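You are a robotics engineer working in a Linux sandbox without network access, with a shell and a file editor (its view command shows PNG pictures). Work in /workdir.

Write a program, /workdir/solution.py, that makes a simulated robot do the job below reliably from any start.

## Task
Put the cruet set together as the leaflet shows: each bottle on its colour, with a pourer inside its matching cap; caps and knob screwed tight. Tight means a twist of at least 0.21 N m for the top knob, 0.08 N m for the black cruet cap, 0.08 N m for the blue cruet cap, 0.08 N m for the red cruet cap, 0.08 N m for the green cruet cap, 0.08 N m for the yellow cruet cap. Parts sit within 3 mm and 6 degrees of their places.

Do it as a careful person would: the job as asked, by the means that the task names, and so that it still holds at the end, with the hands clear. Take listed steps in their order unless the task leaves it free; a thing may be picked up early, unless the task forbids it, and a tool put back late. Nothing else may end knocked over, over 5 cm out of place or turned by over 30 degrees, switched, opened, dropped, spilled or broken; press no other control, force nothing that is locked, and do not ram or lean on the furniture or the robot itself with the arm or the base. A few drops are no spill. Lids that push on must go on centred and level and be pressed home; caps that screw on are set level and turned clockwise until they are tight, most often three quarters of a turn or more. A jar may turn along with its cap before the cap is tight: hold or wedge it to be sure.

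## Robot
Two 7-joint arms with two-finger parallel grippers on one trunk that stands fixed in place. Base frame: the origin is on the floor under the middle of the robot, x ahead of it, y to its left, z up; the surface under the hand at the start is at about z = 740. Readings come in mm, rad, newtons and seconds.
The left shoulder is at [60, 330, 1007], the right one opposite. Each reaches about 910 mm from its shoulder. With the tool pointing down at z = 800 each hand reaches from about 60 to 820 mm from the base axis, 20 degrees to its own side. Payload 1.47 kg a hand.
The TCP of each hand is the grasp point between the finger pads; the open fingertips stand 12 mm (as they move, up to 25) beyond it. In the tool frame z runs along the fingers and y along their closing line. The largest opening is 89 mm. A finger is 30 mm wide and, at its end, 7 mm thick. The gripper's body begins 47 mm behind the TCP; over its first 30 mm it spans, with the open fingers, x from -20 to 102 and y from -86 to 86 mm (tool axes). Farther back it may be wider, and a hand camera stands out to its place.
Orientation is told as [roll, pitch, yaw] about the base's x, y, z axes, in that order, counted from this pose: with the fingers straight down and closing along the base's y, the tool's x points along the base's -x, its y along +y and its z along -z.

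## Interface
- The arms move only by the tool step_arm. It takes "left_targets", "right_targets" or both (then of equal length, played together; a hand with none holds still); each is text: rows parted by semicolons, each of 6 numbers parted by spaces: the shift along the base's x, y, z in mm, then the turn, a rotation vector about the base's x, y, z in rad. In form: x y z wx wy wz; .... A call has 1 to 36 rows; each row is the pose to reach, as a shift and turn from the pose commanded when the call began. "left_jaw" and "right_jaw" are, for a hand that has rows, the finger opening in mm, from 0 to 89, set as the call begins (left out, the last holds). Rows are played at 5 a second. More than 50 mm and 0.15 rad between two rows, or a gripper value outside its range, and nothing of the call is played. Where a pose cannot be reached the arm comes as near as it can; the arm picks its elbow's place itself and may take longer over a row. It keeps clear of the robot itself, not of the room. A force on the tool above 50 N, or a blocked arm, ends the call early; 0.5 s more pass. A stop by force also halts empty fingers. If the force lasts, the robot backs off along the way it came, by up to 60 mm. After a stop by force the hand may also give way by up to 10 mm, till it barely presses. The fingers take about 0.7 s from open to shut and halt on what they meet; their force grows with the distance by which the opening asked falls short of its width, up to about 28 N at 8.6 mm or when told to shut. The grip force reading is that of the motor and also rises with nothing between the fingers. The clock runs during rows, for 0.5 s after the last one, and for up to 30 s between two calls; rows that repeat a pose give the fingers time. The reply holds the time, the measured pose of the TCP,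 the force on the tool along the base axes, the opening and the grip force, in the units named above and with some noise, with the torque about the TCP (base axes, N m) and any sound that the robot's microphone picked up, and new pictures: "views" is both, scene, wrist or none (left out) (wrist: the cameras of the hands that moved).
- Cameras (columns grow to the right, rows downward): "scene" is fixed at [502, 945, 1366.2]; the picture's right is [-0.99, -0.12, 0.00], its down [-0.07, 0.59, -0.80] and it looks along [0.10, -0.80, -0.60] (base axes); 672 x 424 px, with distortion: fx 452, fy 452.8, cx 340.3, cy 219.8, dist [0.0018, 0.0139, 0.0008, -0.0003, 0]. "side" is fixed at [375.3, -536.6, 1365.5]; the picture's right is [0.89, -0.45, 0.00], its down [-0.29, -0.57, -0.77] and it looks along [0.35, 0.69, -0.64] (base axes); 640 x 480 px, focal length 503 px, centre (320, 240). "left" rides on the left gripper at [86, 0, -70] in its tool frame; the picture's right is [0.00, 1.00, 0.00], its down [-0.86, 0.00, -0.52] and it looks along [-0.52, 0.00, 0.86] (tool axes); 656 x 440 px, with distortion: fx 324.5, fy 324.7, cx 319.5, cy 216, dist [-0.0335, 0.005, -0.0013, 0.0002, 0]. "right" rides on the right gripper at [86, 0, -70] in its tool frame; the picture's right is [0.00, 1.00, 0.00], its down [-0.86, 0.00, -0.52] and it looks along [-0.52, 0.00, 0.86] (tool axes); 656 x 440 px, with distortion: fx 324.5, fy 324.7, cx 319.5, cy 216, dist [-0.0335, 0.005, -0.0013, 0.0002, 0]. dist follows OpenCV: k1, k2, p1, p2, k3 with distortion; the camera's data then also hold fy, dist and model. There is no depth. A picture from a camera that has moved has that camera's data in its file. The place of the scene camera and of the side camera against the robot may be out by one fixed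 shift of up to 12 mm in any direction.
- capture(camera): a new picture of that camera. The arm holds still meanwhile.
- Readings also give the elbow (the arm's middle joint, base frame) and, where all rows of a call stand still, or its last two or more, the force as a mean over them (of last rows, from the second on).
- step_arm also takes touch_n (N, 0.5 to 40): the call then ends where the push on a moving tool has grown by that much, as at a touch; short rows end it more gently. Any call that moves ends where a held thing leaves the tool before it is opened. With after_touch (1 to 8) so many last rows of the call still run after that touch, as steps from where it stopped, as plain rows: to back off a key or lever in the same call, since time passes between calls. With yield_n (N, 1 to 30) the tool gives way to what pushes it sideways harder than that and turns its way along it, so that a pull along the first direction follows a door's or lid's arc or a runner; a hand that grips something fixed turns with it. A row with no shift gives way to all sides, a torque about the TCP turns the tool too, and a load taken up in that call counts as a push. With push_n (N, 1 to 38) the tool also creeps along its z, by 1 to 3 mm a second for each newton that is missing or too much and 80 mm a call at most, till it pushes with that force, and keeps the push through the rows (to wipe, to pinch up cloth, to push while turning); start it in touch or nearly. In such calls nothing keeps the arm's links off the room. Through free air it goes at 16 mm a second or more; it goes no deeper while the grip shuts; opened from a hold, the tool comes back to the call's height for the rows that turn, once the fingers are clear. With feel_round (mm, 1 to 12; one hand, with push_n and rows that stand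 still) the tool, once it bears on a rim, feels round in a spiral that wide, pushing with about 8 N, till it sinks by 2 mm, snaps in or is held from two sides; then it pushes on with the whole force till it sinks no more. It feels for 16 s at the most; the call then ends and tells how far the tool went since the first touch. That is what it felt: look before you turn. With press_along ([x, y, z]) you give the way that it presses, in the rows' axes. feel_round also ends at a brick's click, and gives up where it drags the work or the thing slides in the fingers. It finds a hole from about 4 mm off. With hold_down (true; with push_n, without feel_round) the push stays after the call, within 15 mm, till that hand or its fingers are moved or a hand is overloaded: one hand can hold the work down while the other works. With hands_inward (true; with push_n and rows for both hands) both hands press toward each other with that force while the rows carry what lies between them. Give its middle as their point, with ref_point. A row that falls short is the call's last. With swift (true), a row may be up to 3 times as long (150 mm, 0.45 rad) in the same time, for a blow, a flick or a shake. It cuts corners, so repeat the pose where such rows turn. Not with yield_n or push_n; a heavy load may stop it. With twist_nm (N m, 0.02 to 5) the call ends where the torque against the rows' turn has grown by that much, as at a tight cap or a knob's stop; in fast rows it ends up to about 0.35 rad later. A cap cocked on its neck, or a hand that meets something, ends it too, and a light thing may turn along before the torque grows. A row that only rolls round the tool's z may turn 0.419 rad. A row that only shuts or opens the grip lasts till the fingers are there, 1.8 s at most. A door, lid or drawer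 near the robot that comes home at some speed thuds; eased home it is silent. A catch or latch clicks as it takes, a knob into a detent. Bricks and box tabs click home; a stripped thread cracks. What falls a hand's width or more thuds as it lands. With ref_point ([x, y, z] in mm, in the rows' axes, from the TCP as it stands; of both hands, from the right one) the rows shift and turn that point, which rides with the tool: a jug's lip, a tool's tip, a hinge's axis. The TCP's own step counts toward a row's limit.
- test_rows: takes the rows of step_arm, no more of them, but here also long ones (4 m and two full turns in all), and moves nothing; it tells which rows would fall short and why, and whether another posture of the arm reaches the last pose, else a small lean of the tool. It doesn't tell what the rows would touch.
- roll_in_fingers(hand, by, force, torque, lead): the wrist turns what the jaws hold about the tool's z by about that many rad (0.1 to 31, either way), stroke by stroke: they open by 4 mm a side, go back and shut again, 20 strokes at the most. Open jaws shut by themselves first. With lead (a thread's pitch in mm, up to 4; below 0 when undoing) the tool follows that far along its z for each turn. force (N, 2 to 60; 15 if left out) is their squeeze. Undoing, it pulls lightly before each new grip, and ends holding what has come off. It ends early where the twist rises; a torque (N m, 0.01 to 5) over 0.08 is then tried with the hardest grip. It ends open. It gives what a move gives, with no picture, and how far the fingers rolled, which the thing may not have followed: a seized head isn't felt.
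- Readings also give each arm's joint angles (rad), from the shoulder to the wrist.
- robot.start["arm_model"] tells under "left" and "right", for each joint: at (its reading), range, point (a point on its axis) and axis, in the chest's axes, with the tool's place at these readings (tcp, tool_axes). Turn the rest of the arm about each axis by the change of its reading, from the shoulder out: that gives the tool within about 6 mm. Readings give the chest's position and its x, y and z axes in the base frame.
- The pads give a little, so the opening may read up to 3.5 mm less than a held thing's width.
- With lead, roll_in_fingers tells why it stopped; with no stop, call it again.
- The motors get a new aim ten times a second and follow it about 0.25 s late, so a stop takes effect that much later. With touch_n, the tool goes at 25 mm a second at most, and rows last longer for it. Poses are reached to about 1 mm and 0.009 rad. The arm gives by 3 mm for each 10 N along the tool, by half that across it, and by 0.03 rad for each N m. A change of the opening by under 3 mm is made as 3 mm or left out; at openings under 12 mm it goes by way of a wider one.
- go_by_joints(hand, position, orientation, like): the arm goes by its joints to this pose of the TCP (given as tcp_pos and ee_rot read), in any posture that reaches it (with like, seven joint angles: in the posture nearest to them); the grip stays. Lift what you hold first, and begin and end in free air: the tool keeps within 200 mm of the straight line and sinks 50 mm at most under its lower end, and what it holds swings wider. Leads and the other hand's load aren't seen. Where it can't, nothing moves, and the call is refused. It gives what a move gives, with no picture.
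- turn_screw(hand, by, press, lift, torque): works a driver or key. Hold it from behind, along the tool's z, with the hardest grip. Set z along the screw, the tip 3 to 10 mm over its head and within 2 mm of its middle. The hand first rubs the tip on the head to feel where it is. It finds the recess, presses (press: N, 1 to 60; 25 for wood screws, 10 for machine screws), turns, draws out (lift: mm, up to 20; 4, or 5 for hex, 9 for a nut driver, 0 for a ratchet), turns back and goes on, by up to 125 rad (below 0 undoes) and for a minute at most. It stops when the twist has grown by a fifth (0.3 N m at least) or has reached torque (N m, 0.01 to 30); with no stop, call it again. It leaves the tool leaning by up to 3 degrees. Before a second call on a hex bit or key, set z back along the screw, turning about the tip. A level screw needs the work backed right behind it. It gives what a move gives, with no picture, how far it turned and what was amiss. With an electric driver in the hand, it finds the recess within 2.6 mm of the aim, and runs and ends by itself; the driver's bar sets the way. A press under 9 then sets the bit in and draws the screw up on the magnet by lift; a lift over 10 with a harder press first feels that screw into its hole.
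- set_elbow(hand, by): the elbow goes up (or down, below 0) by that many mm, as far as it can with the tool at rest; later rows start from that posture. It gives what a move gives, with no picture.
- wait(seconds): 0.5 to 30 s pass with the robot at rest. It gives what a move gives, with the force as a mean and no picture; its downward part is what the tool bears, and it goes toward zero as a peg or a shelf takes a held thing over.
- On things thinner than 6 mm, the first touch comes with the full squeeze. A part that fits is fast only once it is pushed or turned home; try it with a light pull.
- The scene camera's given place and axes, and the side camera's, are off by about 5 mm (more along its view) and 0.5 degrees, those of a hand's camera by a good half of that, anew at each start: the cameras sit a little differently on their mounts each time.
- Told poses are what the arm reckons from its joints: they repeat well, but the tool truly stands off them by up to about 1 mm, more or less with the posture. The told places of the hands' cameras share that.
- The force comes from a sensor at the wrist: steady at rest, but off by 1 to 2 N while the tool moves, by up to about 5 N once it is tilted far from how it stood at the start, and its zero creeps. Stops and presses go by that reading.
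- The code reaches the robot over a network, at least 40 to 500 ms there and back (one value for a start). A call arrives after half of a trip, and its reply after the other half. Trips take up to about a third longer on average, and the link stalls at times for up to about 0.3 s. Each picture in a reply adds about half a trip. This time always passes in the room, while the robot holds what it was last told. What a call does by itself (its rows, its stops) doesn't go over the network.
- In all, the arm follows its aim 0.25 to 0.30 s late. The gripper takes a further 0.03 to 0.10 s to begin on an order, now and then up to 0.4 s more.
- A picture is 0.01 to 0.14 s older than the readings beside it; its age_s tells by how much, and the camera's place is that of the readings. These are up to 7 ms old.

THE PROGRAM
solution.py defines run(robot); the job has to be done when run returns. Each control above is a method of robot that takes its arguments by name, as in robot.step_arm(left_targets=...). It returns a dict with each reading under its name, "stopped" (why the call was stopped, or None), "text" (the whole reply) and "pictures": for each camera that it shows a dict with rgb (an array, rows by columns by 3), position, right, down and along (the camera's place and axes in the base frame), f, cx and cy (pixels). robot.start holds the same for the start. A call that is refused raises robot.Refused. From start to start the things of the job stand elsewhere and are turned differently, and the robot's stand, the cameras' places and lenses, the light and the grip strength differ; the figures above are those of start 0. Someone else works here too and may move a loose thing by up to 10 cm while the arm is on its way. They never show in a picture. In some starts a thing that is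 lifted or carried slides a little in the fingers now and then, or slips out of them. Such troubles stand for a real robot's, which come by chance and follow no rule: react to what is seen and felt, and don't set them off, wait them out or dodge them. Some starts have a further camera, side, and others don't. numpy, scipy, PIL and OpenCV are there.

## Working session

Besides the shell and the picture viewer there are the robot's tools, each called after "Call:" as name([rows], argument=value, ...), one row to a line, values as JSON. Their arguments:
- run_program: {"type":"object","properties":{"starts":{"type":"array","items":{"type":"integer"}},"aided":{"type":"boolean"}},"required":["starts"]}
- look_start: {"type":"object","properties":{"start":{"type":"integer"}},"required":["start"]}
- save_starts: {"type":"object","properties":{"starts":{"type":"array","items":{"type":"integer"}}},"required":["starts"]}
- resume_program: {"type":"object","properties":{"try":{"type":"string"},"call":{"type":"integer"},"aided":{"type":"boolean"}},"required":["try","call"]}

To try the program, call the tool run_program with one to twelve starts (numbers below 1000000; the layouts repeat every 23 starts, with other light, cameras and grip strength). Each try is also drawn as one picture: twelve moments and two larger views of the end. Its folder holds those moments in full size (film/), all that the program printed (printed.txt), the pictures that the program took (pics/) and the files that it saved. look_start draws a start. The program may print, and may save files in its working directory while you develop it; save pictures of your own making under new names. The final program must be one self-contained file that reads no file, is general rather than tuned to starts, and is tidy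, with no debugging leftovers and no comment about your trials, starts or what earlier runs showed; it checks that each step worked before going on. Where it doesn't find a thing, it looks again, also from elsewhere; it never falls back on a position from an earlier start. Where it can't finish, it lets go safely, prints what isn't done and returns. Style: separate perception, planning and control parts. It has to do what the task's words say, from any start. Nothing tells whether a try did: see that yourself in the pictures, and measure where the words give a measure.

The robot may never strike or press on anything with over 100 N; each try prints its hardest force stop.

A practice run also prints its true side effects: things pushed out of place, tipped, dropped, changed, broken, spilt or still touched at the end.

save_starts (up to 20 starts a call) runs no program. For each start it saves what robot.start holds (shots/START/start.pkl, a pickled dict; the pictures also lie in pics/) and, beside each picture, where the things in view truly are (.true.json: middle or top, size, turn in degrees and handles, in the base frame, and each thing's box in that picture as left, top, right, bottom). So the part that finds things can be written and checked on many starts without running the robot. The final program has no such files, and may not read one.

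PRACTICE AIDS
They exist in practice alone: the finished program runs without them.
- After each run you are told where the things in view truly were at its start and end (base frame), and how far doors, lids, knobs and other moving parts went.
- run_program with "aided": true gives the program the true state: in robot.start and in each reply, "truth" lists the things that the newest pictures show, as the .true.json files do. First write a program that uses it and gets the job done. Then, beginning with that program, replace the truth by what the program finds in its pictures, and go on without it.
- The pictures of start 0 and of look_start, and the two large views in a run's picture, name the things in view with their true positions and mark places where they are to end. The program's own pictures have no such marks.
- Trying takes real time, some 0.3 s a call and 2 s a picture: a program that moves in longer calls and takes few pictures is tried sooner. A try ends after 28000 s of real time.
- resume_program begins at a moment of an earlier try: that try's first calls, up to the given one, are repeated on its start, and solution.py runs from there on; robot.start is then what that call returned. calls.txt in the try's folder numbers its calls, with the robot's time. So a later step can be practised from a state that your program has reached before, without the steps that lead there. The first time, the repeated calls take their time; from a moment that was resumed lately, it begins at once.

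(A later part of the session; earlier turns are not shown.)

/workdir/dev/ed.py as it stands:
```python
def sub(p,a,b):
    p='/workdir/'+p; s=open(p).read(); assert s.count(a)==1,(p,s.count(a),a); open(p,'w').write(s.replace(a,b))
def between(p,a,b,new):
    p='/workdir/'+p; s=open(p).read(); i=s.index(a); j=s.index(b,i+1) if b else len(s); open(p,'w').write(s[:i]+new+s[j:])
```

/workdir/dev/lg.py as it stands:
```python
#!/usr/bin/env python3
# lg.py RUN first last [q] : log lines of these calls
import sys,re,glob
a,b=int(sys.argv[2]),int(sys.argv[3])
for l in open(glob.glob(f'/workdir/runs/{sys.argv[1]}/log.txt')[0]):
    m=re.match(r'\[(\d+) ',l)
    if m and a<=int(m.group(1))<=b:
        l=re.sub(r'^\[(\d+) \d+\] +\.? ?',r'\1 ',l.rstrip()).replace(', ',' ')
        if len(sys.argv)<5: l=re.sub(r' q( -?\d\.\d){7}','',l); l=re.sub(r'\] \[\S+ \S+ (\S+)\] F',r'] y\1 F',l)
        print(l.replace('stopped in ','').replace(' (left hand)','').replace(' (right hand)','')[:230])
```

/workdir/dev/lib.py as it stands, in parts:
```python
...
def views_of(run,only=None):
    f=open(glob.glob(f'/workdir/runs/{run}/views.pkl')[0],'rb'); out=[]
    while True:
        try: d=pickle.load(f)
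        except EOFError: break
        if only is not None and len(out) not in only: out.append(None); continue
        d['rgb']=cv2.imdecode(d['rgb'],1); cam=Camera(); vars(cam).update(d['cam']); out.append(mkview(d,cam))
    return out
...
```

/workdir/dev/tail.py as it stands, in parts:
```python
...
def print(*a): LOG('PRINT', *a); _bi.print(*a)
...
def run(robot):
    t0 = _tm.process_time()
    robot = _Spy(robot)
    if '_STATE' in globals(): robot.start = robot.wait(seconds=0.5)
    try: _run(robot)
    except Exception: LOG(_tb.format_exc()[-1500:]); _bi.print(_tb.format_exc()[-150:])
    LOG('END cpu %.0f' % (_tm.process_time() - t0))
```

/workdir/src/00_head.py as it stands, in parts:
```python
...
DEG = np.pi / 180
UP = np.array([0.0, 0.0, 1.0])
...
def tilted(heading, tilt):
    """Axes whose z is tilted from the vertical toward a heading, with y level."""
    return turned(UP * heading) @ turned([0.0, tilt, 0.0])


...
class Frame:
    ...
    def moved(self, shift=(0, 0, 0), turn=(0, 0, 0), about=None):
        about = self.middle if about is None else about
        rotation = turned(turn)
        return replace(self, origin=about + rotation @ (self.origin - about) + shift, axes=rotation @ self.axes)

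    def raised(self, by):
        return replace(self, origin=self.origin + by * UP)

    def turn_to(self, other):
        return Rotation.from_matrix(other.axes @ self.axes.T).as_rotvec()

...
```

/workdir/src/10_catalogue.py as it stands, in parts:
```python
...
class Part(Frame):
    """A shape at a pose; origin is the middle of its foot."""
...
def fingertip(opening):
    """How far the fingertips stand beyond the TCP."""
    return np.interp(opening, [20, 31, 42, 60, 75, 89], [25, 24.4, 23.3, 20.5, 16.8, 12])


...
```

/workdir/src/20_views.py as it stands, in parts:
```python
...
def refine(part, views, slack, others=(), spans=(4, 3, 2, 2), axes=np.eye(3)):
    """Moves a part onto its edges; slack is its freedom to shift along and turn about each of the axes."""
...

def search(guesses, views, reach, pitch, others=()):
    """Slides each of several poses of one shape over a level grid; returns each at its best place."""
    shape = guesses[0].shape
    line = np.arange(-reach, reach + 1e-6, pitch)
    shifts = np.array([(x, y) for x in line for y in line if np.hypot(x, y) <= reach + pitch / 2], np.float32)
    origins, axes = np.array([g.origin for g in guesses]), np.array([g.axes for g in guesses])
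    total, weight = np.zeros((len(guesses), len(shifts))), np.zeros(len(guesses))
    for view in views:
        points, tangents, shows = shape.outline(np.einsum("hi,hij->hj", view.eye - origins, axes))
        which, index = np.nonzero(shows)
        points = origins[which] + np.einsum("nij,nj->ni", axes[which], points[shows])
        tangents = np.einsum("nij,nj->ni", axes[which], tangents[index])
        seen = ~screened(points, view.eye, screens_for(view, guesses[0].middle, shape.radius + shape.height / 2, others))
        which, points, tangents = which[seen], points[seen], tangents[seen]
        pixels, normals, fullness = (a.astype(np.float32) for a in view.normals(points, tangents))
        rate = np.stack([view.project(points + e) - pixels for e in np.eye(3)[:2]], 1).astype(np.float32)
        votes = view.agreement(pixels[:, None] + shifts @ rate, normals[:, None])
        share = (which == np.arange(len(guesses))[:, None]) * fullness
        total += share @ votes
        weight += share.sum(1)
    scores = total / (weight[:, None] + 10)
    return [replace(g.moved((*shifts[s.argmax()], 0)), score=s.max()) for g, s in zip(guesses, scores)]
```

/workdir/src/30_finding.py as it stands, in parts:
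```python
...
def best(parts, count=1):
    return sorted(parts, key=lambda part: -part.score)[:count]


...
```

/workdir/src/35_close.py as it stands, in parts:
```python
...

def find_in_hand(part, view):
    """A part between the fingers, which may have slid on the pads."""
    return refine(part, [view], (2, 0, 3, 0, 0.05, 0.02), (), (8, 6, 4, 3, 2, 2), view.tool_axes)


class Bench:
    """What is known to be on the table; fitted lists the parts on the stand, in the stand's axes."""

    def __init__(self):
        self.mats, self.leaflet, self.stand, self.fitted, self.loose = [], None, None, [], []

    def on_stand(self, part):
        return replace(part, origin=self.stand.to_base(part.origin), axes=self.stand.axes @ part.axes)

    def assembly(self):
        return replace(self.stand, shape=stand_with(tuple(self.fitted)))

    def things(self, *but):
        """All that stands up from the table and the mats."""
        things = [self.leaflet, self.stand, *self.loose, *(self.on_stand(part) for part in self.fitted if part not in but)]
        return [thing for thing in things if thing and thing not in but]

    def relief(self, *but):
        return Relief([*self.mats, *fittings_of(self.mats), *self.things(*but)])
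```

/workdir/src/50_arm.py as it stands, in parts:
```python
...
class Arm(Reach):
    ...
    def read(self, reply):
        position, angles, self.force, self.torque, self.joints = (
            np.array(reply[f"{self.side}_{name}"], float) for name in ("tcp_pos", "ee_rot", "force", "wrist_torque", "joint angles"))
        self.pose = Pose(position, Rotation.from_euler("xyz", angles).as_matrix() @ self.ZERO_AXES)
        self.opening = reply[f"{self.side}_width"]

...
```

View /workdir/start0/pics/000_scene.png

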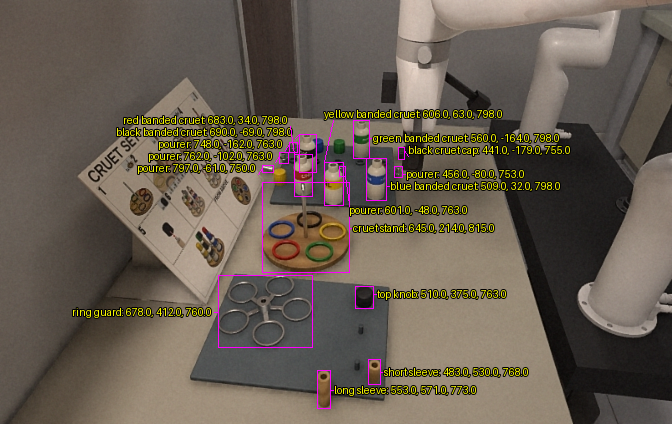

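View /workdir/runs/020_start7/film.png

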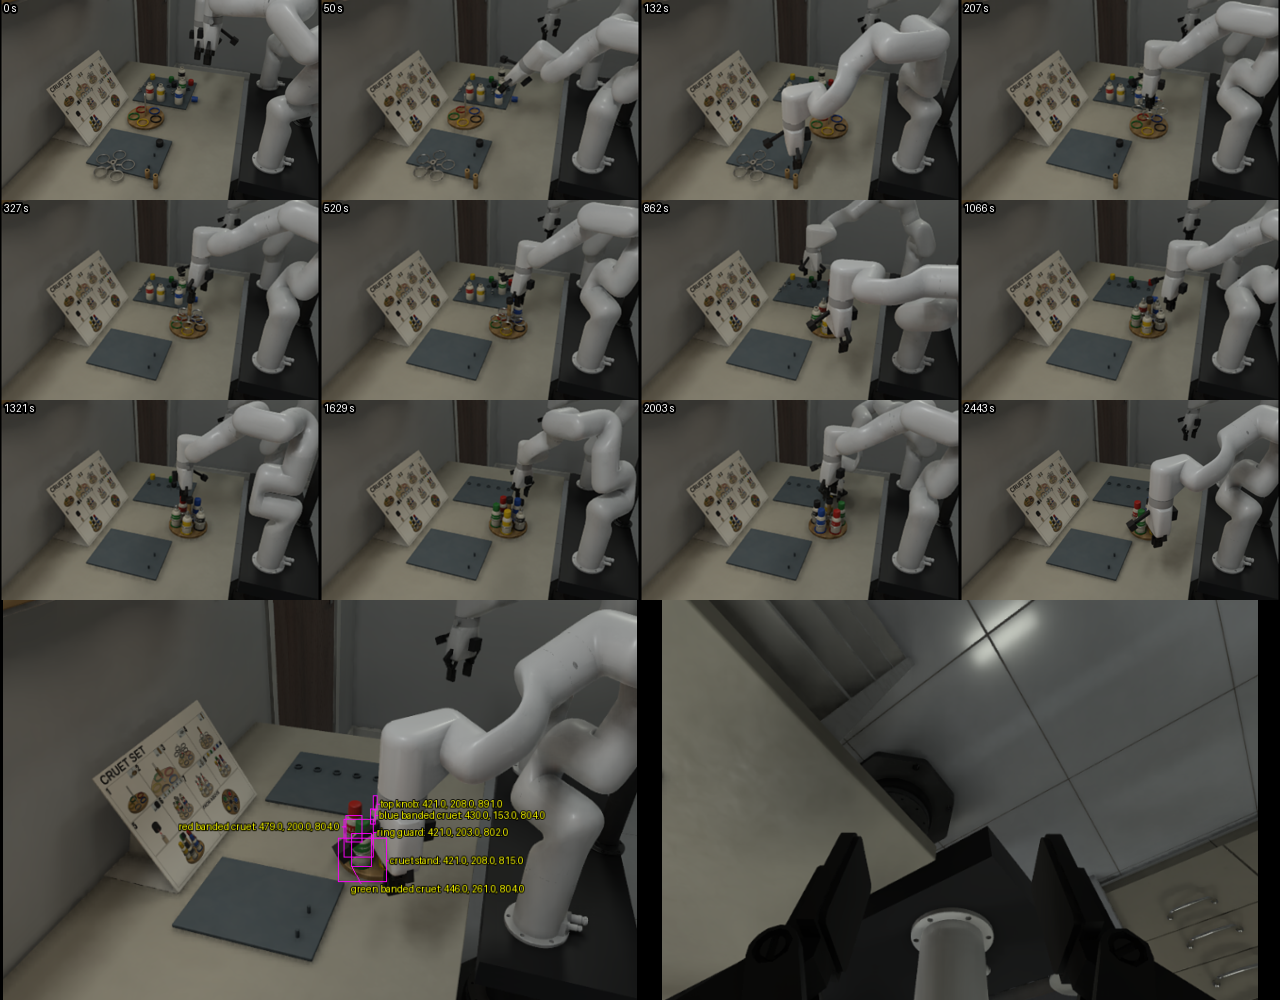

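```bash
cd /workdir && dev/lg.py 020_start7 740 750; dev/lg.py 020_start7 780 826
```

```text
740 view 121
740 STAND stand(424.5,198.2,740.0 t0 h-120.9 s0.54) stand(424.5,198.1,740.0 t0 h-120.5 s0.56)
740 CHECK black cap [-0.1  0.8  1.6] -0.0 deg 0.72
740 TRUTH black cruet cap [367.0 211.0 857.0] 149.0 0 [840.0 873.0]
741 l 3 jaw=89 [391.7 210.5 945.1] y2.796 F [0.1 0.0 0.0] T [-0.02 0.02 0.01] w 88.9
742 view 122
742 STAND stand(424.9,197.7,740.0 t0 h-120.9 s0.65) stand(424.9,197.5,740.0 t0 h-120.8 s0.67)
742 ==== TIGHTEN red cap 0.631382698127919
743 l 4 jaw=42 [425.4 196.9 943.0] y3.107 F [0.0 0.0 0.0] T [-0.03 0.0 0.01] w 42.6
744 l 6 touch_n=4 [425.1 197.4 910.1] y3.107 F [0.1 0.0 -0.2] T [-0.03 0.01 0.02] w 42.6
745 l 1 jaw=0 [425.0 197.0 910.3] y3.105 F [-0.2 -1.5 0.2] T [0.0 -0.01 0.0] w 31.9
746 l 8  [424.8 197.8 909.8] y2.491 F [0.0 0.2 -0.1] T [-0.07 0.04 0.25] w 31.5
747 l 1 jaw=42 [424.8 197.8 909.9] y2.482 F [0.3 -0.1 0.0] T [-0.02 0.05 0.02] w 42.6
748 l 2  [424.6 197.5 943.6] y2.482 F [0.0 0.3 -0.1] T [-0.07 0.0 0.01] w 42.6
749 l 4 jaw=89 [391.6 210.1 944.8] y2.791 F [0.0 0.0 0.1] T [-0.02 -0.01 0.02] w 88.9
750 view 123
750 PRINT the stand is not where it was
780 view 136
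780 STAND stand(424.4,199.1,740.0 t0 h-132.6 s0.67) stand(424.3,198.8,740.0 t0 h-132.5 s0.69)
780 ==== TIGHTEN red cap 0.426942710587206
781 l 3 jaw=42 [424.4 198.5 943.0] y3.006 F [-0.2 -0.1 0.1] T [-0.01 -0.03 0.01] w 42.6
782 l 6 touch_n=4 [424.4 198.6 910.7] y3.006 F [0.3 -0.1 -0.3] T [-0.02 0.05 0.01] w 42.6
783 l 1 jaw=0 [424.4 198.3 910.8] y3.014 F [0.1 -0.2 0.0] T [-0.03 0.02 -0.03] w 31.5
784 l 6  [424.7 198.9 910.5] y2.595 F [0.3 -0.7 -0.2] T [-0.03 -0.02 0.32] w 31.5
785 l 1 jaw=42 [424.7 198.9 910.5] y2.585 F [0.1 0.0 -0.2] T [-0.02 0.01 0.02] w 41.4
786 l 2  [423.9 199.0 943.4] y2.587 F [0.1 0.0 -0.2] T [-0.03 0.01 0.01] w 41.4
787 l 3 jaw=89 [391.9 211.0 944.4] y2.793 F [0.1 0.1 -0.2] T [-0.03 0.01 0.01] w 88.9
788 view 137
788 STAND stand(424.6,199.4,740.0 t0 h-150.6 s0.63) stand(424.6,199.3,740.0 t0 h-150.4 s0.68)
788 ==== TIGHTEN red cap 0.11458533880399954
789 l 3 jaw=42 [424.9 199.0 943.5] y2.852 F [0.2 0.1 0.0] T [-0.04 0.03 0.02] w 41.4
790 l 6 touch_n=4 [424.5 199.2 910.7] y2.852 F [0.3 -0.1 -0.2] T [-0.01 0.03 0.02] w 41.4
791 l 1 jaw=0 [424.8 199.0 910.4] y2.852 F [-1.1 -1.1 0.7] T [0.01 0.01 0.02] w 31.2
792 l 3  [424.8 200.1 910.2] y2.749 F [-0.5 2.0 0.4] T [-0.12 0.02 0.3] w 31.2
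793 l 1 jaw=42 [424.9 199.4 910.2] y2.744 F [-0.1 0.2 -0.1] T [-0.05 -0.01 0.02] w 42.2
794 l 2  [424.1 199.8 943.6] y2.746 F [0.2 0.1 -0.6] T [-0.05 0.02 0.02] w 42.2
795 l 3 jaw=89 [391.2 211.6 945.2] y2.796 F [0.2 0.0 -0.2] T [-0.03 0.02 0.02] w 88.9
796 view 138
796 STAND stand(424.6,200.4,740.0 t0 h-153.3 s0.63) stand(424.5,200.3,740.0 t0 h-153.1 s0.67)
796 ==== TIGHTEN red cap 0.06722644116216756
797 l 12  [329.1 520.7 950.0] y-2.527 F [0.0 0.1 -0.2] T [-0.04 -0.01 0.01] w 88.9
798 r 22 jaw=60 [440.7 59.0 944.6] y-1.515 F [0.8 -0.1 0.4] T [-0.03 -0.01 0.11] w 60.0
799 r 9 touch_n=4 [440.9 59.2 818.6] y-1.529 F [0.8 0.0 0.4] T [-0.04 -0.01 0.12] w 60.0
800 r 7 touch_n=4 [434.5 128.4 818.8] y-1.532 F [0.9 0.1 0.5] T [-0.05 -0.01 0.13] w 60.0
801 r 1 jaw=0 [434.4 128.3 819.0] y-1.524 F [0.8 0.0 0.5] T [-0.05 -0.01 0.13] w 40.3
802 l 15 jaw=42 [435.7 122.9 945.0] y-1.485 F [0.0 -0.1 -0.3] T [-0.01 -0.01 0.01] w 42.2
803 view 139
803 CAP [-0.  -1.4  0. ] 0.7727964583092094
804 l 8  [433.8 141.8 945.2] y-0.697 F [0.1 -0.3 -0.1] T [0.02 0.0 0.02] w 42.2
805 l 7 touch_n=4 [433.4 141.3 884.8] y-0.697 F [0.1 -0.1 0.0] T [-0.01 0.0 0.02] w 42.2
806 l 2  [433.5 141.3 885.0] y-0.697 F [0.1 -0.2 0.0] T [0.0 0.0 0.02] w 42.2
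807 l 1 jaw=0 [433.5 141.3 885.0] y-0.697 F [0.0 -0.2 0.1] T [0.01 -0.01 0.02] w 30.8
808 l 1  [433.6 141.2 885.0] y-0.697 F [-1.6 0.7 4.5] T [0.04 0.08 0.01] w 30.8
809 l 5  [433.7 141.1 884.8] y-0.993 F [-1.1 -1.2 3.3] T [-0.08 0.0 0.2] w 30.4
810 l 1 jaw=38 [433.5 142.1 884.7] y-0.993 F [-0.3 0.0 -0.3] T [-0.01 -0.04 0.01] w 37.6
811 l 2  [432.6 141.7 911.7] y-0.993 F [0.0 -0.1 -0.1] T [-0.01 -0.01 0.02] w 37.6
812 l 1 jaw=0 [432.7 141.6 911.9] y-0.993 F [0.1 -0.1 -0.1] T [0.0 0.0 0.02] w 0.0
813 l 16 touch_n=2 [433.4 141.7 897.6] y-0.993 F [0.0 -0.1 0.3] T [0.02 0.0 0.02] w 0.0 ['row 14: TOUCH']
814 l 2  [432.8 141.7 918.4] y-0.993 F [0.0 0.0 -0.4] T [-0.02 -0.01 0.01] w 0.0
814 BORNE 0.18000000000000002 PROUD -0.8999999998301291
815 r 1 jaw=60 [434.7 128.3 819.0] y-1.423 F [0.8 -0.2 0.3] T [-0.02 0.0 0.1] w 60.0
816 r 6  [440.4 58.3 818.9] y-1.421 F [0.8 0.0 0.5] T [-0.04 0.0 0.11] w 60.0
817 l 20 jaw=89 [391.5 211.8 945.0] y2.801 F [0.0 -0.1 -0.3] T [-0.01 0.0 0.01] w 88.9
818 view 140
818 STAND stand(424.6,200.3,740.0 t0 h-153.3 s0.62) stand(424.5,200.2,740.0 t0 h-153.2 s0.66)
818 ==== TIGHTEN green cap 1.3232659521758188
819 l 6 jaw=42 [424.6 200.6 943.0] y-2.819 F [0.1 0.1 -0.2] T [-0.05 0.01 0.01] w 41.4
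820 l 6 touch_n=4 [424.3 200.2 910.6] y-2.821 F [0.0 -0.1 -0.1] T [0.0 0.0 0.01] w 41.4
821 l 1 jaw=0 [424.4 200.0 910.8] y-2.821 F [0.2 -1.0 0.0] T [-0.03 0.0 0.03] w 31.5
822 l 15  [424.6 200.4 910.6] y2.147 F [-0.2 0.0 -0.1] T [-0.01 -0.04 0.38] w 31.5
823 l 1 jaw=42 [424.6 200.4 910.6] y2.138 F [-0.1 0.2 -0.2] T [-0.05 -0.01 0.02] w 42.6
824 l 2  [424.1 200.1 943.5] y2.138 F [-0.2 -0.2 -0.2] T [0.0 -0.03 0.02] w 42.6
825 l 6 jaw=89 [391.4 212.0 944.7] y2.801 F [0.1 0.1 0.1] T [-0.03 0.02 0.02] w 88.5
826 view 141
826 STAND stand(424.5,200.0,740.0 t0 h140.4 s0.61) stand(424.5,200.3,740.0 t0 h140.3 s0.64)
826 ==== TIGHTEN green cap 0.16229535944041548
```

```bash
cd /workdir && dev/lg.py 020_start23 461 500 q | grep -v view | cut -c1-260
```

```text
461 STAND stand(411.5,200.4,740.0 t0 h-16.9 s0.58) stand(411.4,200.5,740.0 t0 h-16.7 s0.54)
461 CHECK pourer [-0.2  0.2  0.6] -0.0 deg 0.52
461 TRUTH pourer [356.0 181.0 855.0] -95.0 0 [842.0 868.0]
461 ==== FIT pourer
462 l 12  [330.2 520.3 949.7] [0.0 -0.002 -2.527] F [0.8 -0.3 0.7] T [0.04 0.11 0.0] w 88.6 q -1.1 -0.5 0.5 2.5 0.2 1.1 -0.2
463 r 22 jaw=89 [739.3 -69.0 944.4] [0.002 0.391 -3.046] F [-0.7 -0.3 0.0] T [0.03 -0.1 0.02] w 88.6 q 0.0 0.7 0.5 1.3 -0.6 0.9 0.6
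464 r 5 touch_n=4 [738.9 -68.3 816.6] [0.002 0.391 -3.046] F [-0.7 -0.2 0.2] T [0.02 -0.09 0.02] w 88.6 q 0.1 0.9 0.5 1.4 -0.7 0.7 0.7
466 r 3 jaw=89 [744.4 -123.1 816.8] [0.002 0.391 -3.046] F [-0.8 -0.6 0.2] T [0.06 -0.11 0.03] w 88.6 q -0.0 0.8 0.5 1.5 -0.7 0.6 0.7
468 r 5 jaw=89 [734.1 -13.2 825.1] [0.002 0.386 -3.044] F [-0.5 -0.4 -0.2] T [0.04 -0.08 0.02] w 88.6 q 0.2 0.9 0.4 1.2 -0.7 0.7 0.8
469 INSPECT pourer(785.7,-64.0,746.9 t73 h5.5 s0.31) -> pourer(785.1,-64.6,746.6 t73 h9.0 s0.40)
469 TRUTH pourer [797.0 -62.0 750.0] 154.0 73 [735.0 766.0]
470 test every row is in reach
470 GRASP right 4.7 29 [794.7 -63.1 770.8   0.2   0.1  -0.5] [385.8  -6.2 771.3   2.4   0.3   0.4]
471 r 5 jaw=29 [794.9 -63.3 817.2] [0.005 0.525 -2.981] F [-0.5 -0.2 -0.2] T [0.02 -0.08 0.01] w 28.4 q 0.1 1.0 0.4 1.2 -0.8 0.6 0.6
472 r 7 touch_n=4 [794.5 -62.9 770.7] [0.005 0.525 -2.981] F [-0.8 -0.5 0.3] T [0.04 -0.08 0.03] w 28.4 q 0.1 1.1 0.4 1.1 -0.8 0.5 0.7
473 r 1 jaw=0 [794.5 -63.0 770.8] [0.005 0.525 -2.981] F [-0.3 -0.5 0.0] T [0.04 -0.05 0.04] w 20.5 q 0.1 1.1 0.4 1.1 -0.8 0.5 0.7
474 r 4  [794.5 -63.4 795.4] [0.003 0.525 -2.981] F [-0.5 -0.4 0.1] T [0.04 -0.06 0.02] w 20.5 q 0.1 1.1 0.4 1.2 -0.8 0.5 0.7
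475 r 22  [385.3 -6.4 818.9] [-0.001 0.538 -0.698] F [-0.1 -0.4 0.5] T [0.01 -0.04 -0.02] w 20.5 q -0.7 1.1 1.4 2.1 -0.6 1.0 -1.4
476 r 2 touch_n=3 [385.8 -6.5 781.3] [-0.001 0.531 -0.7] F [0.0 -0.3 0.6] T [0.0 -0.03 -0.01] w 20.5 q -0.6 1.1 1.3 2.1 -0.7 0.9 -1.4
477 r 16 touch_n=2 [385.6 -6.0 770.9] [-0.002 0.53 -0.698] F [-0.1 -0.1 0.7] T [-0.01 -0.03 -0.01] w 20.5 q -0.6 1.1 1.2 2.1 -0.7 0.9 -1.4 ['row 13: TOUCH']
478 r 1 jaw=32.5 [385.6 -6.0 770.9] [-0.002 0.53 -0.698] F [-0.2 0.0 0.3] T [-0.03 -0.01 0.0] w 32.4 q -0.6 1.1 1.2 2.1 -0.7 0.9 -1.4
479 r 2  [386.0 -6.7 817.5] [0.0 0.529 -0.7] F [-0.1 -0.2 0.4] T [0.0 -0.02 -0.01] w 32.4 q -0.7 1.0 1.4 2.1 -0.6 1.0 -1.4
480 r 20 jaw=89 [353.8 -60.2 829.6] [-0.003 0.002 -3.138] F [-0.4 -0.3 -0.5] T [0.03 -0.06 0.01] w 88.9 q -0.5 -0.0 1.2 2.5 0.0 0.7 0.7
482 r 13 jaw=89 [439.0 -34.6 829.7] [-0.002 0.004 -1.565] F [-0.6 -0.4 0.3] T [0.05 -0.09 0.01] w 88.9 q -0.5 0.6 1.2 2.1 -0.7 0.9 -0.4
484 r 8 jaw=89 [406.3 -24.4 829.8] [0.002 0.004 -0.696] F [-0.3 -0.4 0.1] T [0.05 -0.05 0.01] w 88.9 q -0.5 0.7 1.3 2.2 -0.8 1.0 -1.1
485 INSPECT pourer(392.7,-12.0,746.6 t73 h140.0 s0.40) -> pourer(392.7,-12.9,746.9 t73 h138.6 s0.36)
485 TRUTH pourer [384.0 -4.0 750.0] -76.0 73 [735.0 766.0]
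486 test right hand would fall short: row 14 15 16 17 18 19 (row 14: joint 7 at its end (1 is at the shoulder); short by 1.0 mm and 0.628 rad; another posture of the arm reaches the last pose)
487 test right hand would fall short: row 10 11 12 13 14 15 16 (row 10: joint 7 at its end (1 is at the shoulder); short by 2.0 mm and 0.838 rad; another posture of the arm reaches the last pose)
488 test every row is in reach
488 GRASP right 7.3 33 [384.2  -5.4 766.4   2.4   0.   -0. ] [384.3  -4.9 766.3   2.4  -0.   -0. ]
489 r 4 jaw=33 [384.1 -5.9 812.9] [-0.002 0.0 -0.723] F [-0.1 -0.4 0.2] T [0.06 0.0 0.0] w 32.8 q -0.4 0.7 1.3 2.2 -0.9 0.9 -1.0
490 r 7 touch_n=4 [384.3 -5.2 766.6] [-0.002 0.0 -0.723] F [-0.1 -0.5 0.1] T [0.06 -0.01 0.01] w 32.8 q -0.3 0.7 1.1 2.2 -1.0 0.8 -1.0
491 r 1 jaw=0 [384.2 -5.1 766.7] [-0.002 0.0 -0.723] F [-0.4 -0.2 0.1] T [0.03 -0.03 0.01] w 20.5 q -0.3 0.7 1.1 2.2 -1.0 0.8 -1.0
492 r 4  [384.6 -5.9 791.4] [-0.002 0.0 -0.723] F [-0.6 -0.4 -0.1] T [0.05 -0.08 0.01] w 20.5 q -0.4 0.7 1.2 2.2 -0.9 0.9 -1.0
493 r 4  [384.4 -4.6 814.8] [0.0 -0.009 -0.698] F [-0.3 -0.3 -0.1] T [0.04 -0.04 0.01] w 20.5 q -0.4 0.7 1.3 2.2 -0.9 0.9 -1.0
494 r 2 touch_n=3 [384.7 -5.3 776.3] [-0.002 -0.009 -0.698] F [-0.3 -0.1 -0.2] T [0.0 -0.04 0.02] w 20.5 q -0.4 0.7 1.2 2.2 -0.9 0.9 -1.0
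495 r 16 touch_n=2 [384.9 -4.8 766.5] [0.0 -0.009 -0.698] F [-0.3 -0.5 0.4] T [0.05 -0.05 0.01] w 20.5 q -0.3 0.7 1.1 2.2 -1.0 0.8 -1.0 ['row 14: TOUCH']
496 r 1 jaw=32.5 [384.9 -4.8 766.5] [0.0 -0.009 -0.698] F [-0.5 -0.3 0.3] T [0.02 -0.07 0.01] w 32.4 q -0.3 0.7 1.1 2.2 -1.0 0.8 -1.0
497 r 2  [384.2 -5.3 813.0] [0.0 -0.009 -0.698] F [-0.6 -0.8 -0.3] T [0.09 -0.08 0.02] w 32.4 q -0.4 0.7 1.3 2.2 -0.9 0.9 -1.1
498 r 20 jaw=89 [355.4 -60.2 830.4] [-0.002 0.0 3.14] F [-0.5 -0.3 -0.2] T [0.04 -0.06 0.01] w 88.9 q -0.5 0.0 1.2 2.5 0.0 0.7 0.7
500 r 13 jaw=89 [440.6 -34.7 830.5] [0.002 -0.005 -1.573] F [-0.4 -0.5 -0.5] T [0.06 -0.05 0.01] w 88.9 q -0.4 0.6 1.2 2.1 -0.7 0.9 -0.4
```

```bash
cd /workdir && dev/lg.py 020_start7 221 226; dev/lg.py 020_start7 297 302;  dev/lg.py 020_start5 121 126; dev/lg.py 020_start5 136 146
```

```text
221 l 4  [392.2 153.5 920.2] y2.695 F [-0.2 0.3 -0.4] T [-0.07 -0.02 0.02] w 22.0
222 l 6 touch_n=4 [392.0 153.7 912.1] y2.693 F [-0.2 0.0 -0.2] T [-0.02 -0.03 0.02] w 22.0
223 l 36 touch_n=3 [392.1 153.8 871.8] y2.695 F [-0.8 0.2 0.3] T [-0.05 -0.09 0.02] w 22.0 ['row 35: TOUCH']
224 l 3 feel_round=4 push_n=6 [388.8 149.7 865.4] y2.784 F [-1.0 -0.1 1.5] T [-0.09 0.07 0.0] w 21.7 ['the left tool went since the first touch: [-3.7 -3.9 -5.8]' 'row 3: it sank and bears again or is held from two sides']
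225 l 4 touch_n=3 [389.2 150.2 865.3] y2.754 F [-0.9 0.0 -0.1] T [-0.05 -0.11 0.01] w 21.7 ['row 3: TOUCH']
226 l 1 jaw=29.7 [389.2 150.3 866.2] y2.753 F [-1.1 -0.7 1.7] T [0.04 -0.17 0.0] w 29.6
297 l 4  [419.5 260.7 920.2] y3.0 F [-0.4 0.1 -0.2] T [-0.04 -0.05 0.02] w 22.0
298 l 6 touch_n=4 [419.4 260.8 912.2] y3.0 F [-0.4 0.4 -0.6] T [-0.08 -0.07 0.02] w 22.0
299 l 36 touch_n=3 [420.0 260.5 870.7] y2.998 F [-0.9 0.6 0.7] T [-0.08 -0.07 0.01] w 22.0 ['row 35: TOUCH']
300 l 3 feel_round=4 push_n=6 [419.7 259.7 864.9] y2.916 F [-0.4 -1.4 4.1] T [-0.19 -0.07 0.02] w 22.0 ['the left tool went since the first touch: [-0.3 -0.8 -5.5]']
301 l 8 touch_n=3 [419.4 259.9 864.9] y2.915 F [-0.1 -1.7 0.6] T [-0.13 -0.09 0.02] w 22.0 ['row 3: TOUCH']
302 l 1 jaw=30 [419.9 261.4 864.7] y2.913 F [-0.5 0.0 0.2] T [-0.03 -0.05 0.03] w 30.0
121 l 6 touch_n=4 [400.0 250.2 967.2] y2.958 F [0.3 0.1 0.0] T [-0.02 0.05 0.01] w 17.9
122 l 36 touch_n=3 [399.9 249.9 920.1] y2.958 F [0.1 0.0 0.1] T [0.0 0.02 0.0] w 17.9
123 l 32 touch_n=3 [399.6 250.1 897.8] y2.958 F [0.0 0.0 0.1] T [0.03 0.07 0.01] w 17.9 ['row 19: TOUCH']
124 l 3 feel_round=4 push_n=6 [391.7 245.6 881.2] y2.957 F [5.3 -0.3 5.2] T [0.02 -0.04 -0.01] w 17.9 ['the left tool went since the first touch: [-7.8 -4.6 -2.0]']
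125 l 17 touch_n=3 [391.2 245.5 881.4] y2.958 F [2.1 -0.1 0.3] T [-0.03 -0.03 0.0] w 17.9 ['row 2: TOUCH']
126 l 1 jaw=25.9 [389.5 247.0 881.4] y2.958 F [0.5 -0.1 0.0] T [0.01 0.08 0.01] w 26.0
136 l 4 jaw=43.9 [508.9 426.0 816.2] y-2.876 F [0.3 0.1 0.2] T [-0.01 0.05 0.0] w 44.5
137 l 6 touch_n=4 [508.8 425.5 783.0] y-2.876 F [0.3 0.2 -0.1] T [-0.03 0.05 0.01] w 44.5
138 l 1 jaw=0 [508.8 425.5 783.1] y-2.885 F [0.1 0.0 0.1] T [0.01 0.04 0.01] w 31.6
139 l 4  [508.7 425.8 808.0] y-2.885 F [0.2 -0.4 -0.2] T [0.06 0.03 0.01] w 31.6
140 l 12  [346.3 260.2 938.1] y2.836 F [0.4 0.1 -0.1] T [-0.01 0.07 0.01] w 31.1
141 view 37
141 INHAND knob [2.5 0.  0.8] [-0.   3.3  0. ] 0.16 knob(347.2,259.9,905.1 t0 h-32.6 s0.74)
141 TRUTH top knob [347.0 259.0 911.0] 60.0 0 [898.0 924.0]
141 STAND stand(391.8,245.5,740.0 t0 h-23.3 s0.75) stand(391.9,245.5,740.0 t0 h-23.3 s0.83)
141 GOAL [390.9 245.7 911. ]
142 l 3  [390.3 246.0 937.2] y2.838 F [0.3 -0.2 -0.3] T [0.03 0.06 0.01] w 31.1
143 l 6 touch_n=4 [390.7 246.0 928.9] y2.838 F [0.5 -0.3 -0.2] T [0.04 0.08 0.01] w 31.1
144 l 12 touch_n=3 [389.7 246.2 925.4] y2.838 F [-1.4 1.9 1.4] T [-0.07 0.09 -0.01] w 31.1 ['row 4: TOUCH']
145 l 3 feel_round=4 push_n=6 [382.8 251.7 927.5] y2.887 F [6.0 -2.9 6.3] T [-0.05 -0.03 0.04] w 31.1 ['the left tool went since the first touch: [-7.3 5.4 1.8]']
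146 l 5  [336.4 266.5 933.9] y2.887 F [0.9 -0.2 -5.7] T [0.03 0.16 0.01] w 31.1
```

```bash
cd /workdir && cat > /tmp/e.py <<'EOF'
exec(open('/workdir/dev/ed.py').read())
sub('src/20_views.py','''def search(guesses, views, reach, pitch, others=()):
    """Slides each of several poses of one shape over a level grid; returns each at its best place."""''','''def search(guesses, views, reach, pitch, others=(), plane=np.eye(3)[:2]):
    """Slides each of several poses of one shape over a grid in a plane; returns each at its best place."""''')
sub('src/20_views.py','for e in np.eye(3)[:2]], 1).astype(np.float32)','for e in plane], 1).astype(np.float32)')
sub('src/20_views.py','g.moved((*shifts[s.argmax()], 0))','g.moved(shifts[s.argmax()] @ plane)')
between('src/35_close.py','def find_in_hand','class Bench','''def find_in_hand(part, view):
    """A part between the fingers, which may have slid and swung on the pads."""
    x, y, z = view.tool_axes.T
    pads = view.tcp + (fingertip(view.opening) - 8) * z
    guesses = [part.moved(turn=y * swing * DEG, about=pads) for swing in range(-30, 31, 2)]
    found = [refine(guess, [view], (2, 0, 3, 0, 0.05, 0.02), (), (3, 2, 2), view.tool_axes)
             for guess in [part, *best(search(guesses, [view], 18, 0.6, plane=np.array([x, z])), 3)]]
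    return found[0] if found[0].score > 0.85 * best(found)[0].score else best(found)[0]


''')
EOF
python3 /tmp/e.py
cat > dev/t14.py <<'EOF'
exec(open('/workdir/dev/lib.py').read())
import re
cv2.setNumThreads(1)
SH={v.name:v for v in list(globals().values()) if isinstance(v,(Shape,Slab))}
def one(run):
    out=[]; jobs=[]
    for l in open(f'/workdir/runs/{run}/log.txt'):
        m=re.search(r'view (\d+)',l)
        if m: n=int(m[1])
        m=re.search(r'INHAND .* (?:blue |red |green |yellow |black )?(short sleeve|long sleeve|guard|knob|bottle|pourer|cap)\((.*),(.*),(.*) t(\d+) h(\S+) s',l)
        if m: jobs.append((n,Part(SH[m[1]],np.array([float(m[i]) for i in (2,3,4)]),tilted(float(m[6])*DEG,0))))
    V=views_of(run,{n for n,_ in jobs})
    for n,p in jobs:
        v=V[n]; o='%s %d %s'%(run[4:],n,p.name)
        for dz,sw in ((0,0),(8,0),(5,10)):
            t0=time.time()
            q=find_in_hand(p.moved(dz*UP,v.tool_axes[:,1]*sw*DEG,v.tcp-15*UP),v)
            d=(q.origin-p.origin)@v.tool_axes
            o+=' | %.1f %.1f t%.1f %.2f'%(d[0],d[2],p.turn_to(q)@v.tool_axes[:,1]/DEG,q.score)
        out.append(o+' %.1fs'%(time.time()-t0))
    return '\n'.join(out)
from multiprocessing import Pool
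with Pool(2) as p:
    for r in p.imap(one,sys.argv[1:]): print(r)
EOF
export OMP_NUM_THREADS=1 OPENBLAS_NUM_THREADS=1; python3 dev/t14.py 020_start5 020_start7
```

```text
multiprocessing.pool.RemoteTraceback: 
"""
Traceback (most recent call last):
  File "/workdir/dev/t14.py", line 17, in one
    q=find_in_hand(p.moved(dz*UP,v.tool_axes[:,1]*sw*DEG,v.tcp-15*UP),v)
  File "/workdir/src/35_close.py", line 35, in find_in_hand
    for guess in [part, *best(search(guesses, [view], 18, 0.6, plane=np.array([x, z])), 3)]]
                              ~~~~~~^^^^^^^^^^^^^^^^^^^^^^^^^^^^^^^^^^^^^^^^^^^^^^^^^^
  File "/workdir/src/20_views.py", line 244, in search
    votes = view.agreement(pixels[:, None] + shifts @ rate, normals[:, None])
  File "/workdir/src/20_views.py", line 148, in agreement
    grain = sample(self.grain, pixels)
  File "/workdir/src/20_views.py", line 9, in sample
    values = cv2.remap(image, rows, None, cv2.INTER_LINEAR) if len(flat) else np.zeros((0, 0) + image.shape[2:])
             ~~~~~~~~~^^^^^^^^^^^^^^^^^^^^^^^^^^^^^^^^^^^^^
cv2.error: OpenCV(4.12.0) /io/opencv/modules/imgproc/src/imgwarp.cpp:1713: error: (-215:Assertion failed) dst.cols < SHRT_MAX && dst.rows < SHRT_MAX && src.cols < SHRT_MAX && src.rows < SHRT_MAX in function 'remap'

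"""

The above exception was the direct cause of the following exception:

Traceback (most recent call last):
  File "/workdir/dev/t14.py", line 24, in <module>
    for r in p.imap(one,sys.argv[1:]): print(r)
             ~~~~~~^^^^^^^^^^^^^^^^^^
cv2.error: OpenCV(4.12.0) /io/opencv/modules/imgproc/src/imgwarp.cpp:1713: error: (-215:Assertion failed) dst.cols < SHRT_MAX && dst.rows < SHRT_MAX && src.cols < SHRT_MAX && src.rows < SHRT_MAX in function 'remap'
```

```bash
cd /workdir && cat > /tmp/e.py <<'EOF'
exec(open('/workdir/dev/ed.py').read())
sub('src/35_close.py','''    guesses = [part.moved(turn=y * swing * DEG, about=pads) for swing in range(-30, 31, 2)]''','''    guesses = [part.moved(turn=y * arc / (part.shape.height + part.shape.radius), about=pads) for arc in range(-28, 29, 2)]''')
sub('src/35_close.py','[view], 18, 0.6,','[view], 14, 1.0,')
EOF
python3 /tmp/e.py; export OMP_NUM_THREADS=1 OPENBLAS_NUM_THREADS=1; python3 dev/t14.py 020_start5 020_start7
```

```text
start5 23 short sleeve | -0.7 -0.2 t-0.7 0.49 | -3.0 3.6 t2.2 0.50 | 6.1 -1.6 t40.7 0.52 0.0s
start5 27 guard | -0.4 0.7 t0.9 0.73 | -0.8 1.0 t1.3 0.74 | -0.6 0.9 t1.4 0.74 0.2s
start5 33 long sleeve | 0.1 -0.7 t-1.1 0.63 | -0.2 -0.2 t-0.8 0.64 | -0.5 0.3 t-0.5 0.64 0.0s
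start5 37 knob | 0.3 8.7 t6.3 0.59 | 6.0 -6.6 t-32.1 0.60 | 0.4 8.4 t6.1 0.59 0.1s
start5 38 knob | 5.7 -5.8 t-32.0 0.57 | 5.9 -6.2 t-32.1 0.59 | 1.6 1.5 t-19.9 0.55 0.0s
start7 23 short sleeve | -0.5 0.0 t-1.3 0.50 | -1.9 2.4 t1.4 0.51 | 6.4 -1.2 t41.6 0.54 0.0s
start7 27 guard | -0.3 -0.1 t0.7 0.71 | -0.3 -0.2 t0.8 0.72 | -0.5 -0.1 t0.7 0.72 0.2s
start7 32 long sleeve | -0.4 -0.4 t-0.9 0.61 | -2.3 3.2 t1.6 0.61 | -3.3 5.5 t2.5 0.64 0.0s
start7 36 knob | -0.9 1.5 t1.5 0.52 | 5.4 -13.5 t-34.0 0.62 | -1.1 1.7 t1.7 0.53 0.1s
start7 42 bottle | 0.3 -0.5 t0.2 0.68 | 0.3 -0.6 t0.2 0.68 | 0.3 -0.5 t0.2 0.68 0.1s
start7 48 bottle | -0.4 0.4 t-0.1 0.67 | -0.6 1.0 t0.1 0.67 | -0.6 1.2 t0.2 0.67 0.1s
start7 52 bottle | 0.8 0.1 t0.5 0.69 | 1.3 -1.7 t0.2 0.70 | 1.0 -0.7 t0.3 0.69 0.1s
start7 56 bottle | 0.8 -0.4 t0.3 0.71 | 0.7 -0.1 t0.4 0.71 | 0.8 -0.3 t0.3 0.71 0.1s
start7 62 bottle | -0.6 -0.4 t-0.3 0.66 | -0.5 -0.7 t-0.4 0.66 | -0.6 -0.5 t-0.3 0.66 0.1s
start7 66 pourer | -0.5 0.3 t1.2 0.58 | -2.6 3.6 t4.0 0.62 | -2.4 3.4 t4.1 0.62 0.1s
start7 70 pourer | -0.8 1.0 t0.6 0.57 | -3.0 4.5 t3.4 0.61 | -2.4 3.4 t2.4 0.60 0.0s
start7 76 pourer | -0.4 1.0 t0.9 0.55 | -1.6 2.9 t2.9 0.61 | -1.6 3.0 t3.0 0.61 0.0s
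start7 82 pourer | -0.4 0.8 t0.2 0.48 | -2.8 4.7 t4.4 0.58 | -2.3 3.8 t3.2 0.57 0.0s
start7 88 pourer | -2.9 3.7 t3.1 0.59 | -2.9 4.0 t4.2 0.60 | -1.6 2.0 t2.6 0.59 0.0s
start7 98 cap | -0.2 -0.0 t0.3 0.59 | -0.3 0.8 t3.2 0.60 | -0.0 1.0 t5.9 0.62 0.0s
start7 102 cap | 0.3 -0.1 t0.5 0.55 | 0.5 0.7 t5.0 0.60 | 0.5 0.7 t4.9 0.60 0.0s
start7 108 cap | 0.1 -0.4 t0.4 0.56 | -0.9 2.7 t5.0 0.60 | -1.1 2.6 t3.9 0.61 0.0s
start7 114 cap | -0.3 0.0 t0.2 0.62 | -3.3 1.3 t-31.5 0.50 | -0.2 0.9 t4.3 0.64 0.0s
start7 120 cap | 0.6 -0.7 t-0.2 0.60 | -0.2 2.5 t6.0 0.69 | -0.2 2.5 t6.0 0.69 0.0s
```

```bash
cd /workdir && cat > /tmp/e.py <<'EOF'
exec(open('/workdir/dev/ed.py').read())
sub('src/20_views.py','''def search(guesses, views, reach, pitch, others=(), plane=np.eye(3)[:2]):
    """Slides each of several poses of one shape over a grid in a plane; returns each at its best place."""''','''def search(guesses, views, reach, pitch, others=()):
    """Slides each of several poses of one shape over a level grid; returns each at its best place."""''')
sub('src/20_views.py','for e in plane], 1).astype(np.float32)','for e in np.eye(3)[:2]], 1).astype(np.float32)')
sub('src/20_views.py','g.moved(shifts[s.argmax()] @ plane)','g.moved((*shifts[s.argmax()], 0))')
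between('src/35_close.py','def find_in_hand','class Bench','''def find_in_hand(part, view):
    """A part between the fingers, which may have slid down on the pads."""
    guesses = search([part.raised(-slide) for slide in np.arange(-3, 18, 0.5)], [view], 1, 0.5)
    slid = part.raised(best(guesses)[0].origin[2] - part.origin[2])
    return replace(refine(slid, [view], (0, 0, 3, 0, 0, 0)), score=best(guesses)[0].score)


''')
sub('dev/t14.py','((0,0),(8,0),(5,10))','((0,0),(8,0),(5,10),(-15,0))')
EOF
python3 /tmp/e.py; export OMP_NUM_THREADS=1 OPENBLAS_NUM_THREADS=1; python3 dev/t14.py 020_start5 020_start7 020_start23 | sed 's/ -\?0.0 / /g; s/t-\?0.0 //g'
```

```text
start5 23 short sleeve | -1.0 0.31 | -1.0 0.31 | 5.6 -5.5 t10.0 0.19 | 34.6 0.20 0.0s
start5 27 guard | 0.8 0.52 | 0.8 0.52 | 3.2 1.0 t10.0 0.35 | 0.1 10.7 0.18 0.0s
start5 33 long sleeve | 0.2 0.43 | 0.2 0.43 | 9.8 1.6 t10.0 0.24 | 0.1 32.0 0.29 0.0s
start5 37 knob | 0.1 7.2 0.36 | 0.1 7.2 0.36 | 3.2 5.4 t10.0 0.31 | 0.4 29.5 0.27 0.0s
start5 38 knob | 0.1 7.6 0.32 | 0.1 7.6 0.32 | 3.2 5.7 t10.0 0.30 | 0.4 29.7 0.20 0.0s
start7 23 short sleeve | -0.2 0.31 | -0.2 0.31 | 5.6 -7.7 t10.0 0.19 | -0.1 17.7 0.17 0.0s
start7 27 guard | -0.6 0.53 | -0.6 0.53 | 3.3 3.6 t10.0 0.30 | 11.4 0.17 0.0s
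start7 32 long sleeve | -0.1 0.41 | -0.1 0.41 | 9.8 -1.6 t10.0 0.24 | 0.1 33.0 0.25 0.0s
start7 36 knob | -0.5 0.31 | -0.5 0.31 | 3.1 -1.4 t10.0 0.28 | 0.3 21.7 0.24 0.0s
start7 42 bottle | -0.5 0.56 | -0.5 0.56 | 16.3 -3.3 t10.0 0.19 | 19.4 0.31 0.0s
start7 48 bottle | -0.1 0.55 | -0.1 0.55 | 16.4 -3.2 t10.0 0.18 | 0.1 20.8 0.31 0.0s
start7 52 bottle | 0.2 0.57 | 0.2 0.57 | 16.3 -3.7 t10.0 0.15 | -0.1 20.8 0.29 0.0s
start7 56 bottle | 0.2 0.58 | 0.2 0.58 | 16.4 -2.1 t10.0 0.25 | 19.3 0.36 0.0s
start7 62 bottle | -0.8 0.55 | -0.8 0.55 | 16.3 -2.9 t10.0 0.16 | -0.1 22.3 0.31 0.0s
start7 66 pourer | -0.7 0.26 | -0.7 0.26 | 4.4 -2.0 t10.0 0.17 | -0.3 27.0 0.12 0.0s
start7 70 pourer | -0.2 0.24 | -0.2 0.24 | 4.3 -1.9 t10.0 0.20 | -0.3 33.0 0.31 0.0s
start7 76 pourer | 0.4 0.26 | 0.4 0.26 | 4.5 -1.0 t10.0 0.17 | -0.2 19.0 0.12 0.0s
start7 82 pourer | 0.3 0.23 | 0.3 0.23 | 4.4 -0.7 t10.0 0.14 | -0.3 27.8 0.11 0.0s
start7 88 pourer | -0.6 0.25 | -0.6 0.25 | 4.3 -2.0 t10.0 0.16 | -0.4 27.2 0.11 0.0s
start7 98 cap | -0.3 0.42 | -0.3 0.42 | 5.1 -2.6 t10.0 0.28 | -0.4 32.9 0.34 0.0s
start7 102 cap | 0.1 0.42 | 0.1 0.42 | 5.1 -2.3 t10.0 0.25 | -0.4 33.4 0.27 0.0s
start7 108 cap | -0.4 0.41 | -0.4 0.41 | 5.1 -6.5 t10.0 0.28 | 0.1 33.1 0.17 0.0s
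start7 114 cap | -0.3 0.44 | -0.3 0.44 | 5.1 -2.6 t10.0 0.29 | -0.2 33.0 0.29 0.0s
start7 120 cap | 1.0 0.47 | 1.0 0.47 | 5.2 -1.1 t10.0 0.29 | -0.2 33.9 0.25 0.0s
start23 23 short sleeve | -0.3 0.31 | -0.3 0.31 | 5.5 -8.0 t10.0 0.22 | -0.2 34.8 0.17 0.0s
start23 27 guard | -0.3 0.49 | -0.3 0.49 | 3.2 -0.9 t10.0 0.26 | 11.2 0.14 0.0s
start23 32 long sleeve | -0.0 0.40 | -0.0 0.40 | 9.7 -1.5 t10.0 0.21 | -0.1 30.7 0.25 0.0s
start23 36 knob | -0.1 0.32 | -0.1 0.32 | 3.0 -1.8 t10.0 0.28 | 0.4 27.7 0.20 0.0s
start23 42 bottle | 0.0 0.56 | 0.0 0.56 | 16.3 -3.0 t10.0 0.12 | 15.6 0.23 0.0s
start23 48 bottle | -0.5 0.52 | -0.5 0.52 | 16.4 -6.1 t10.0 0.12 | -0.1 22.7 0.25 0.0s
start23 54 bottle | 0.1 0.58 | 0.1 0.58 | 16.4 -3.3 t10.0 0.19 | 22.4 0.32 0.0s
start23 58 bottle | -0.3 0.52 | -0.3 0.52 | 16.3 -2.2 t10.0 0.15 | 21.5 0.28 0.0s
start23 64 bottle | -0.4 0.50 | -0.4 0.50 | 16.3 -3.2 t10.0 0.21 | 22.1 0.27 0.0s
start23 68 pourer | 0.4 0.28 | 0.4 0.28 | 4.3 -0.9 t10.0 0.21 | -0.2 33.0 0.13 0.0s
start23 72 pourer | 0.2 0.26 | 0.2 0.26 | 4.3 -1.1 t10.0 0.16 | -0.1 27.3 0.12 0.0s
start23 78 pourer | 0.7 0.25 | 0.7 0.25 | 4.4 -3.3 t10.0 0.13 | -0.3 28.0 0.08 0.0s
start23 84 pourer | 0.8 0.25 | 0.8 0.25 | 4.2 -0.4 t10.0 0.14 | -0.3 27.8 0.09 0.0s
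```

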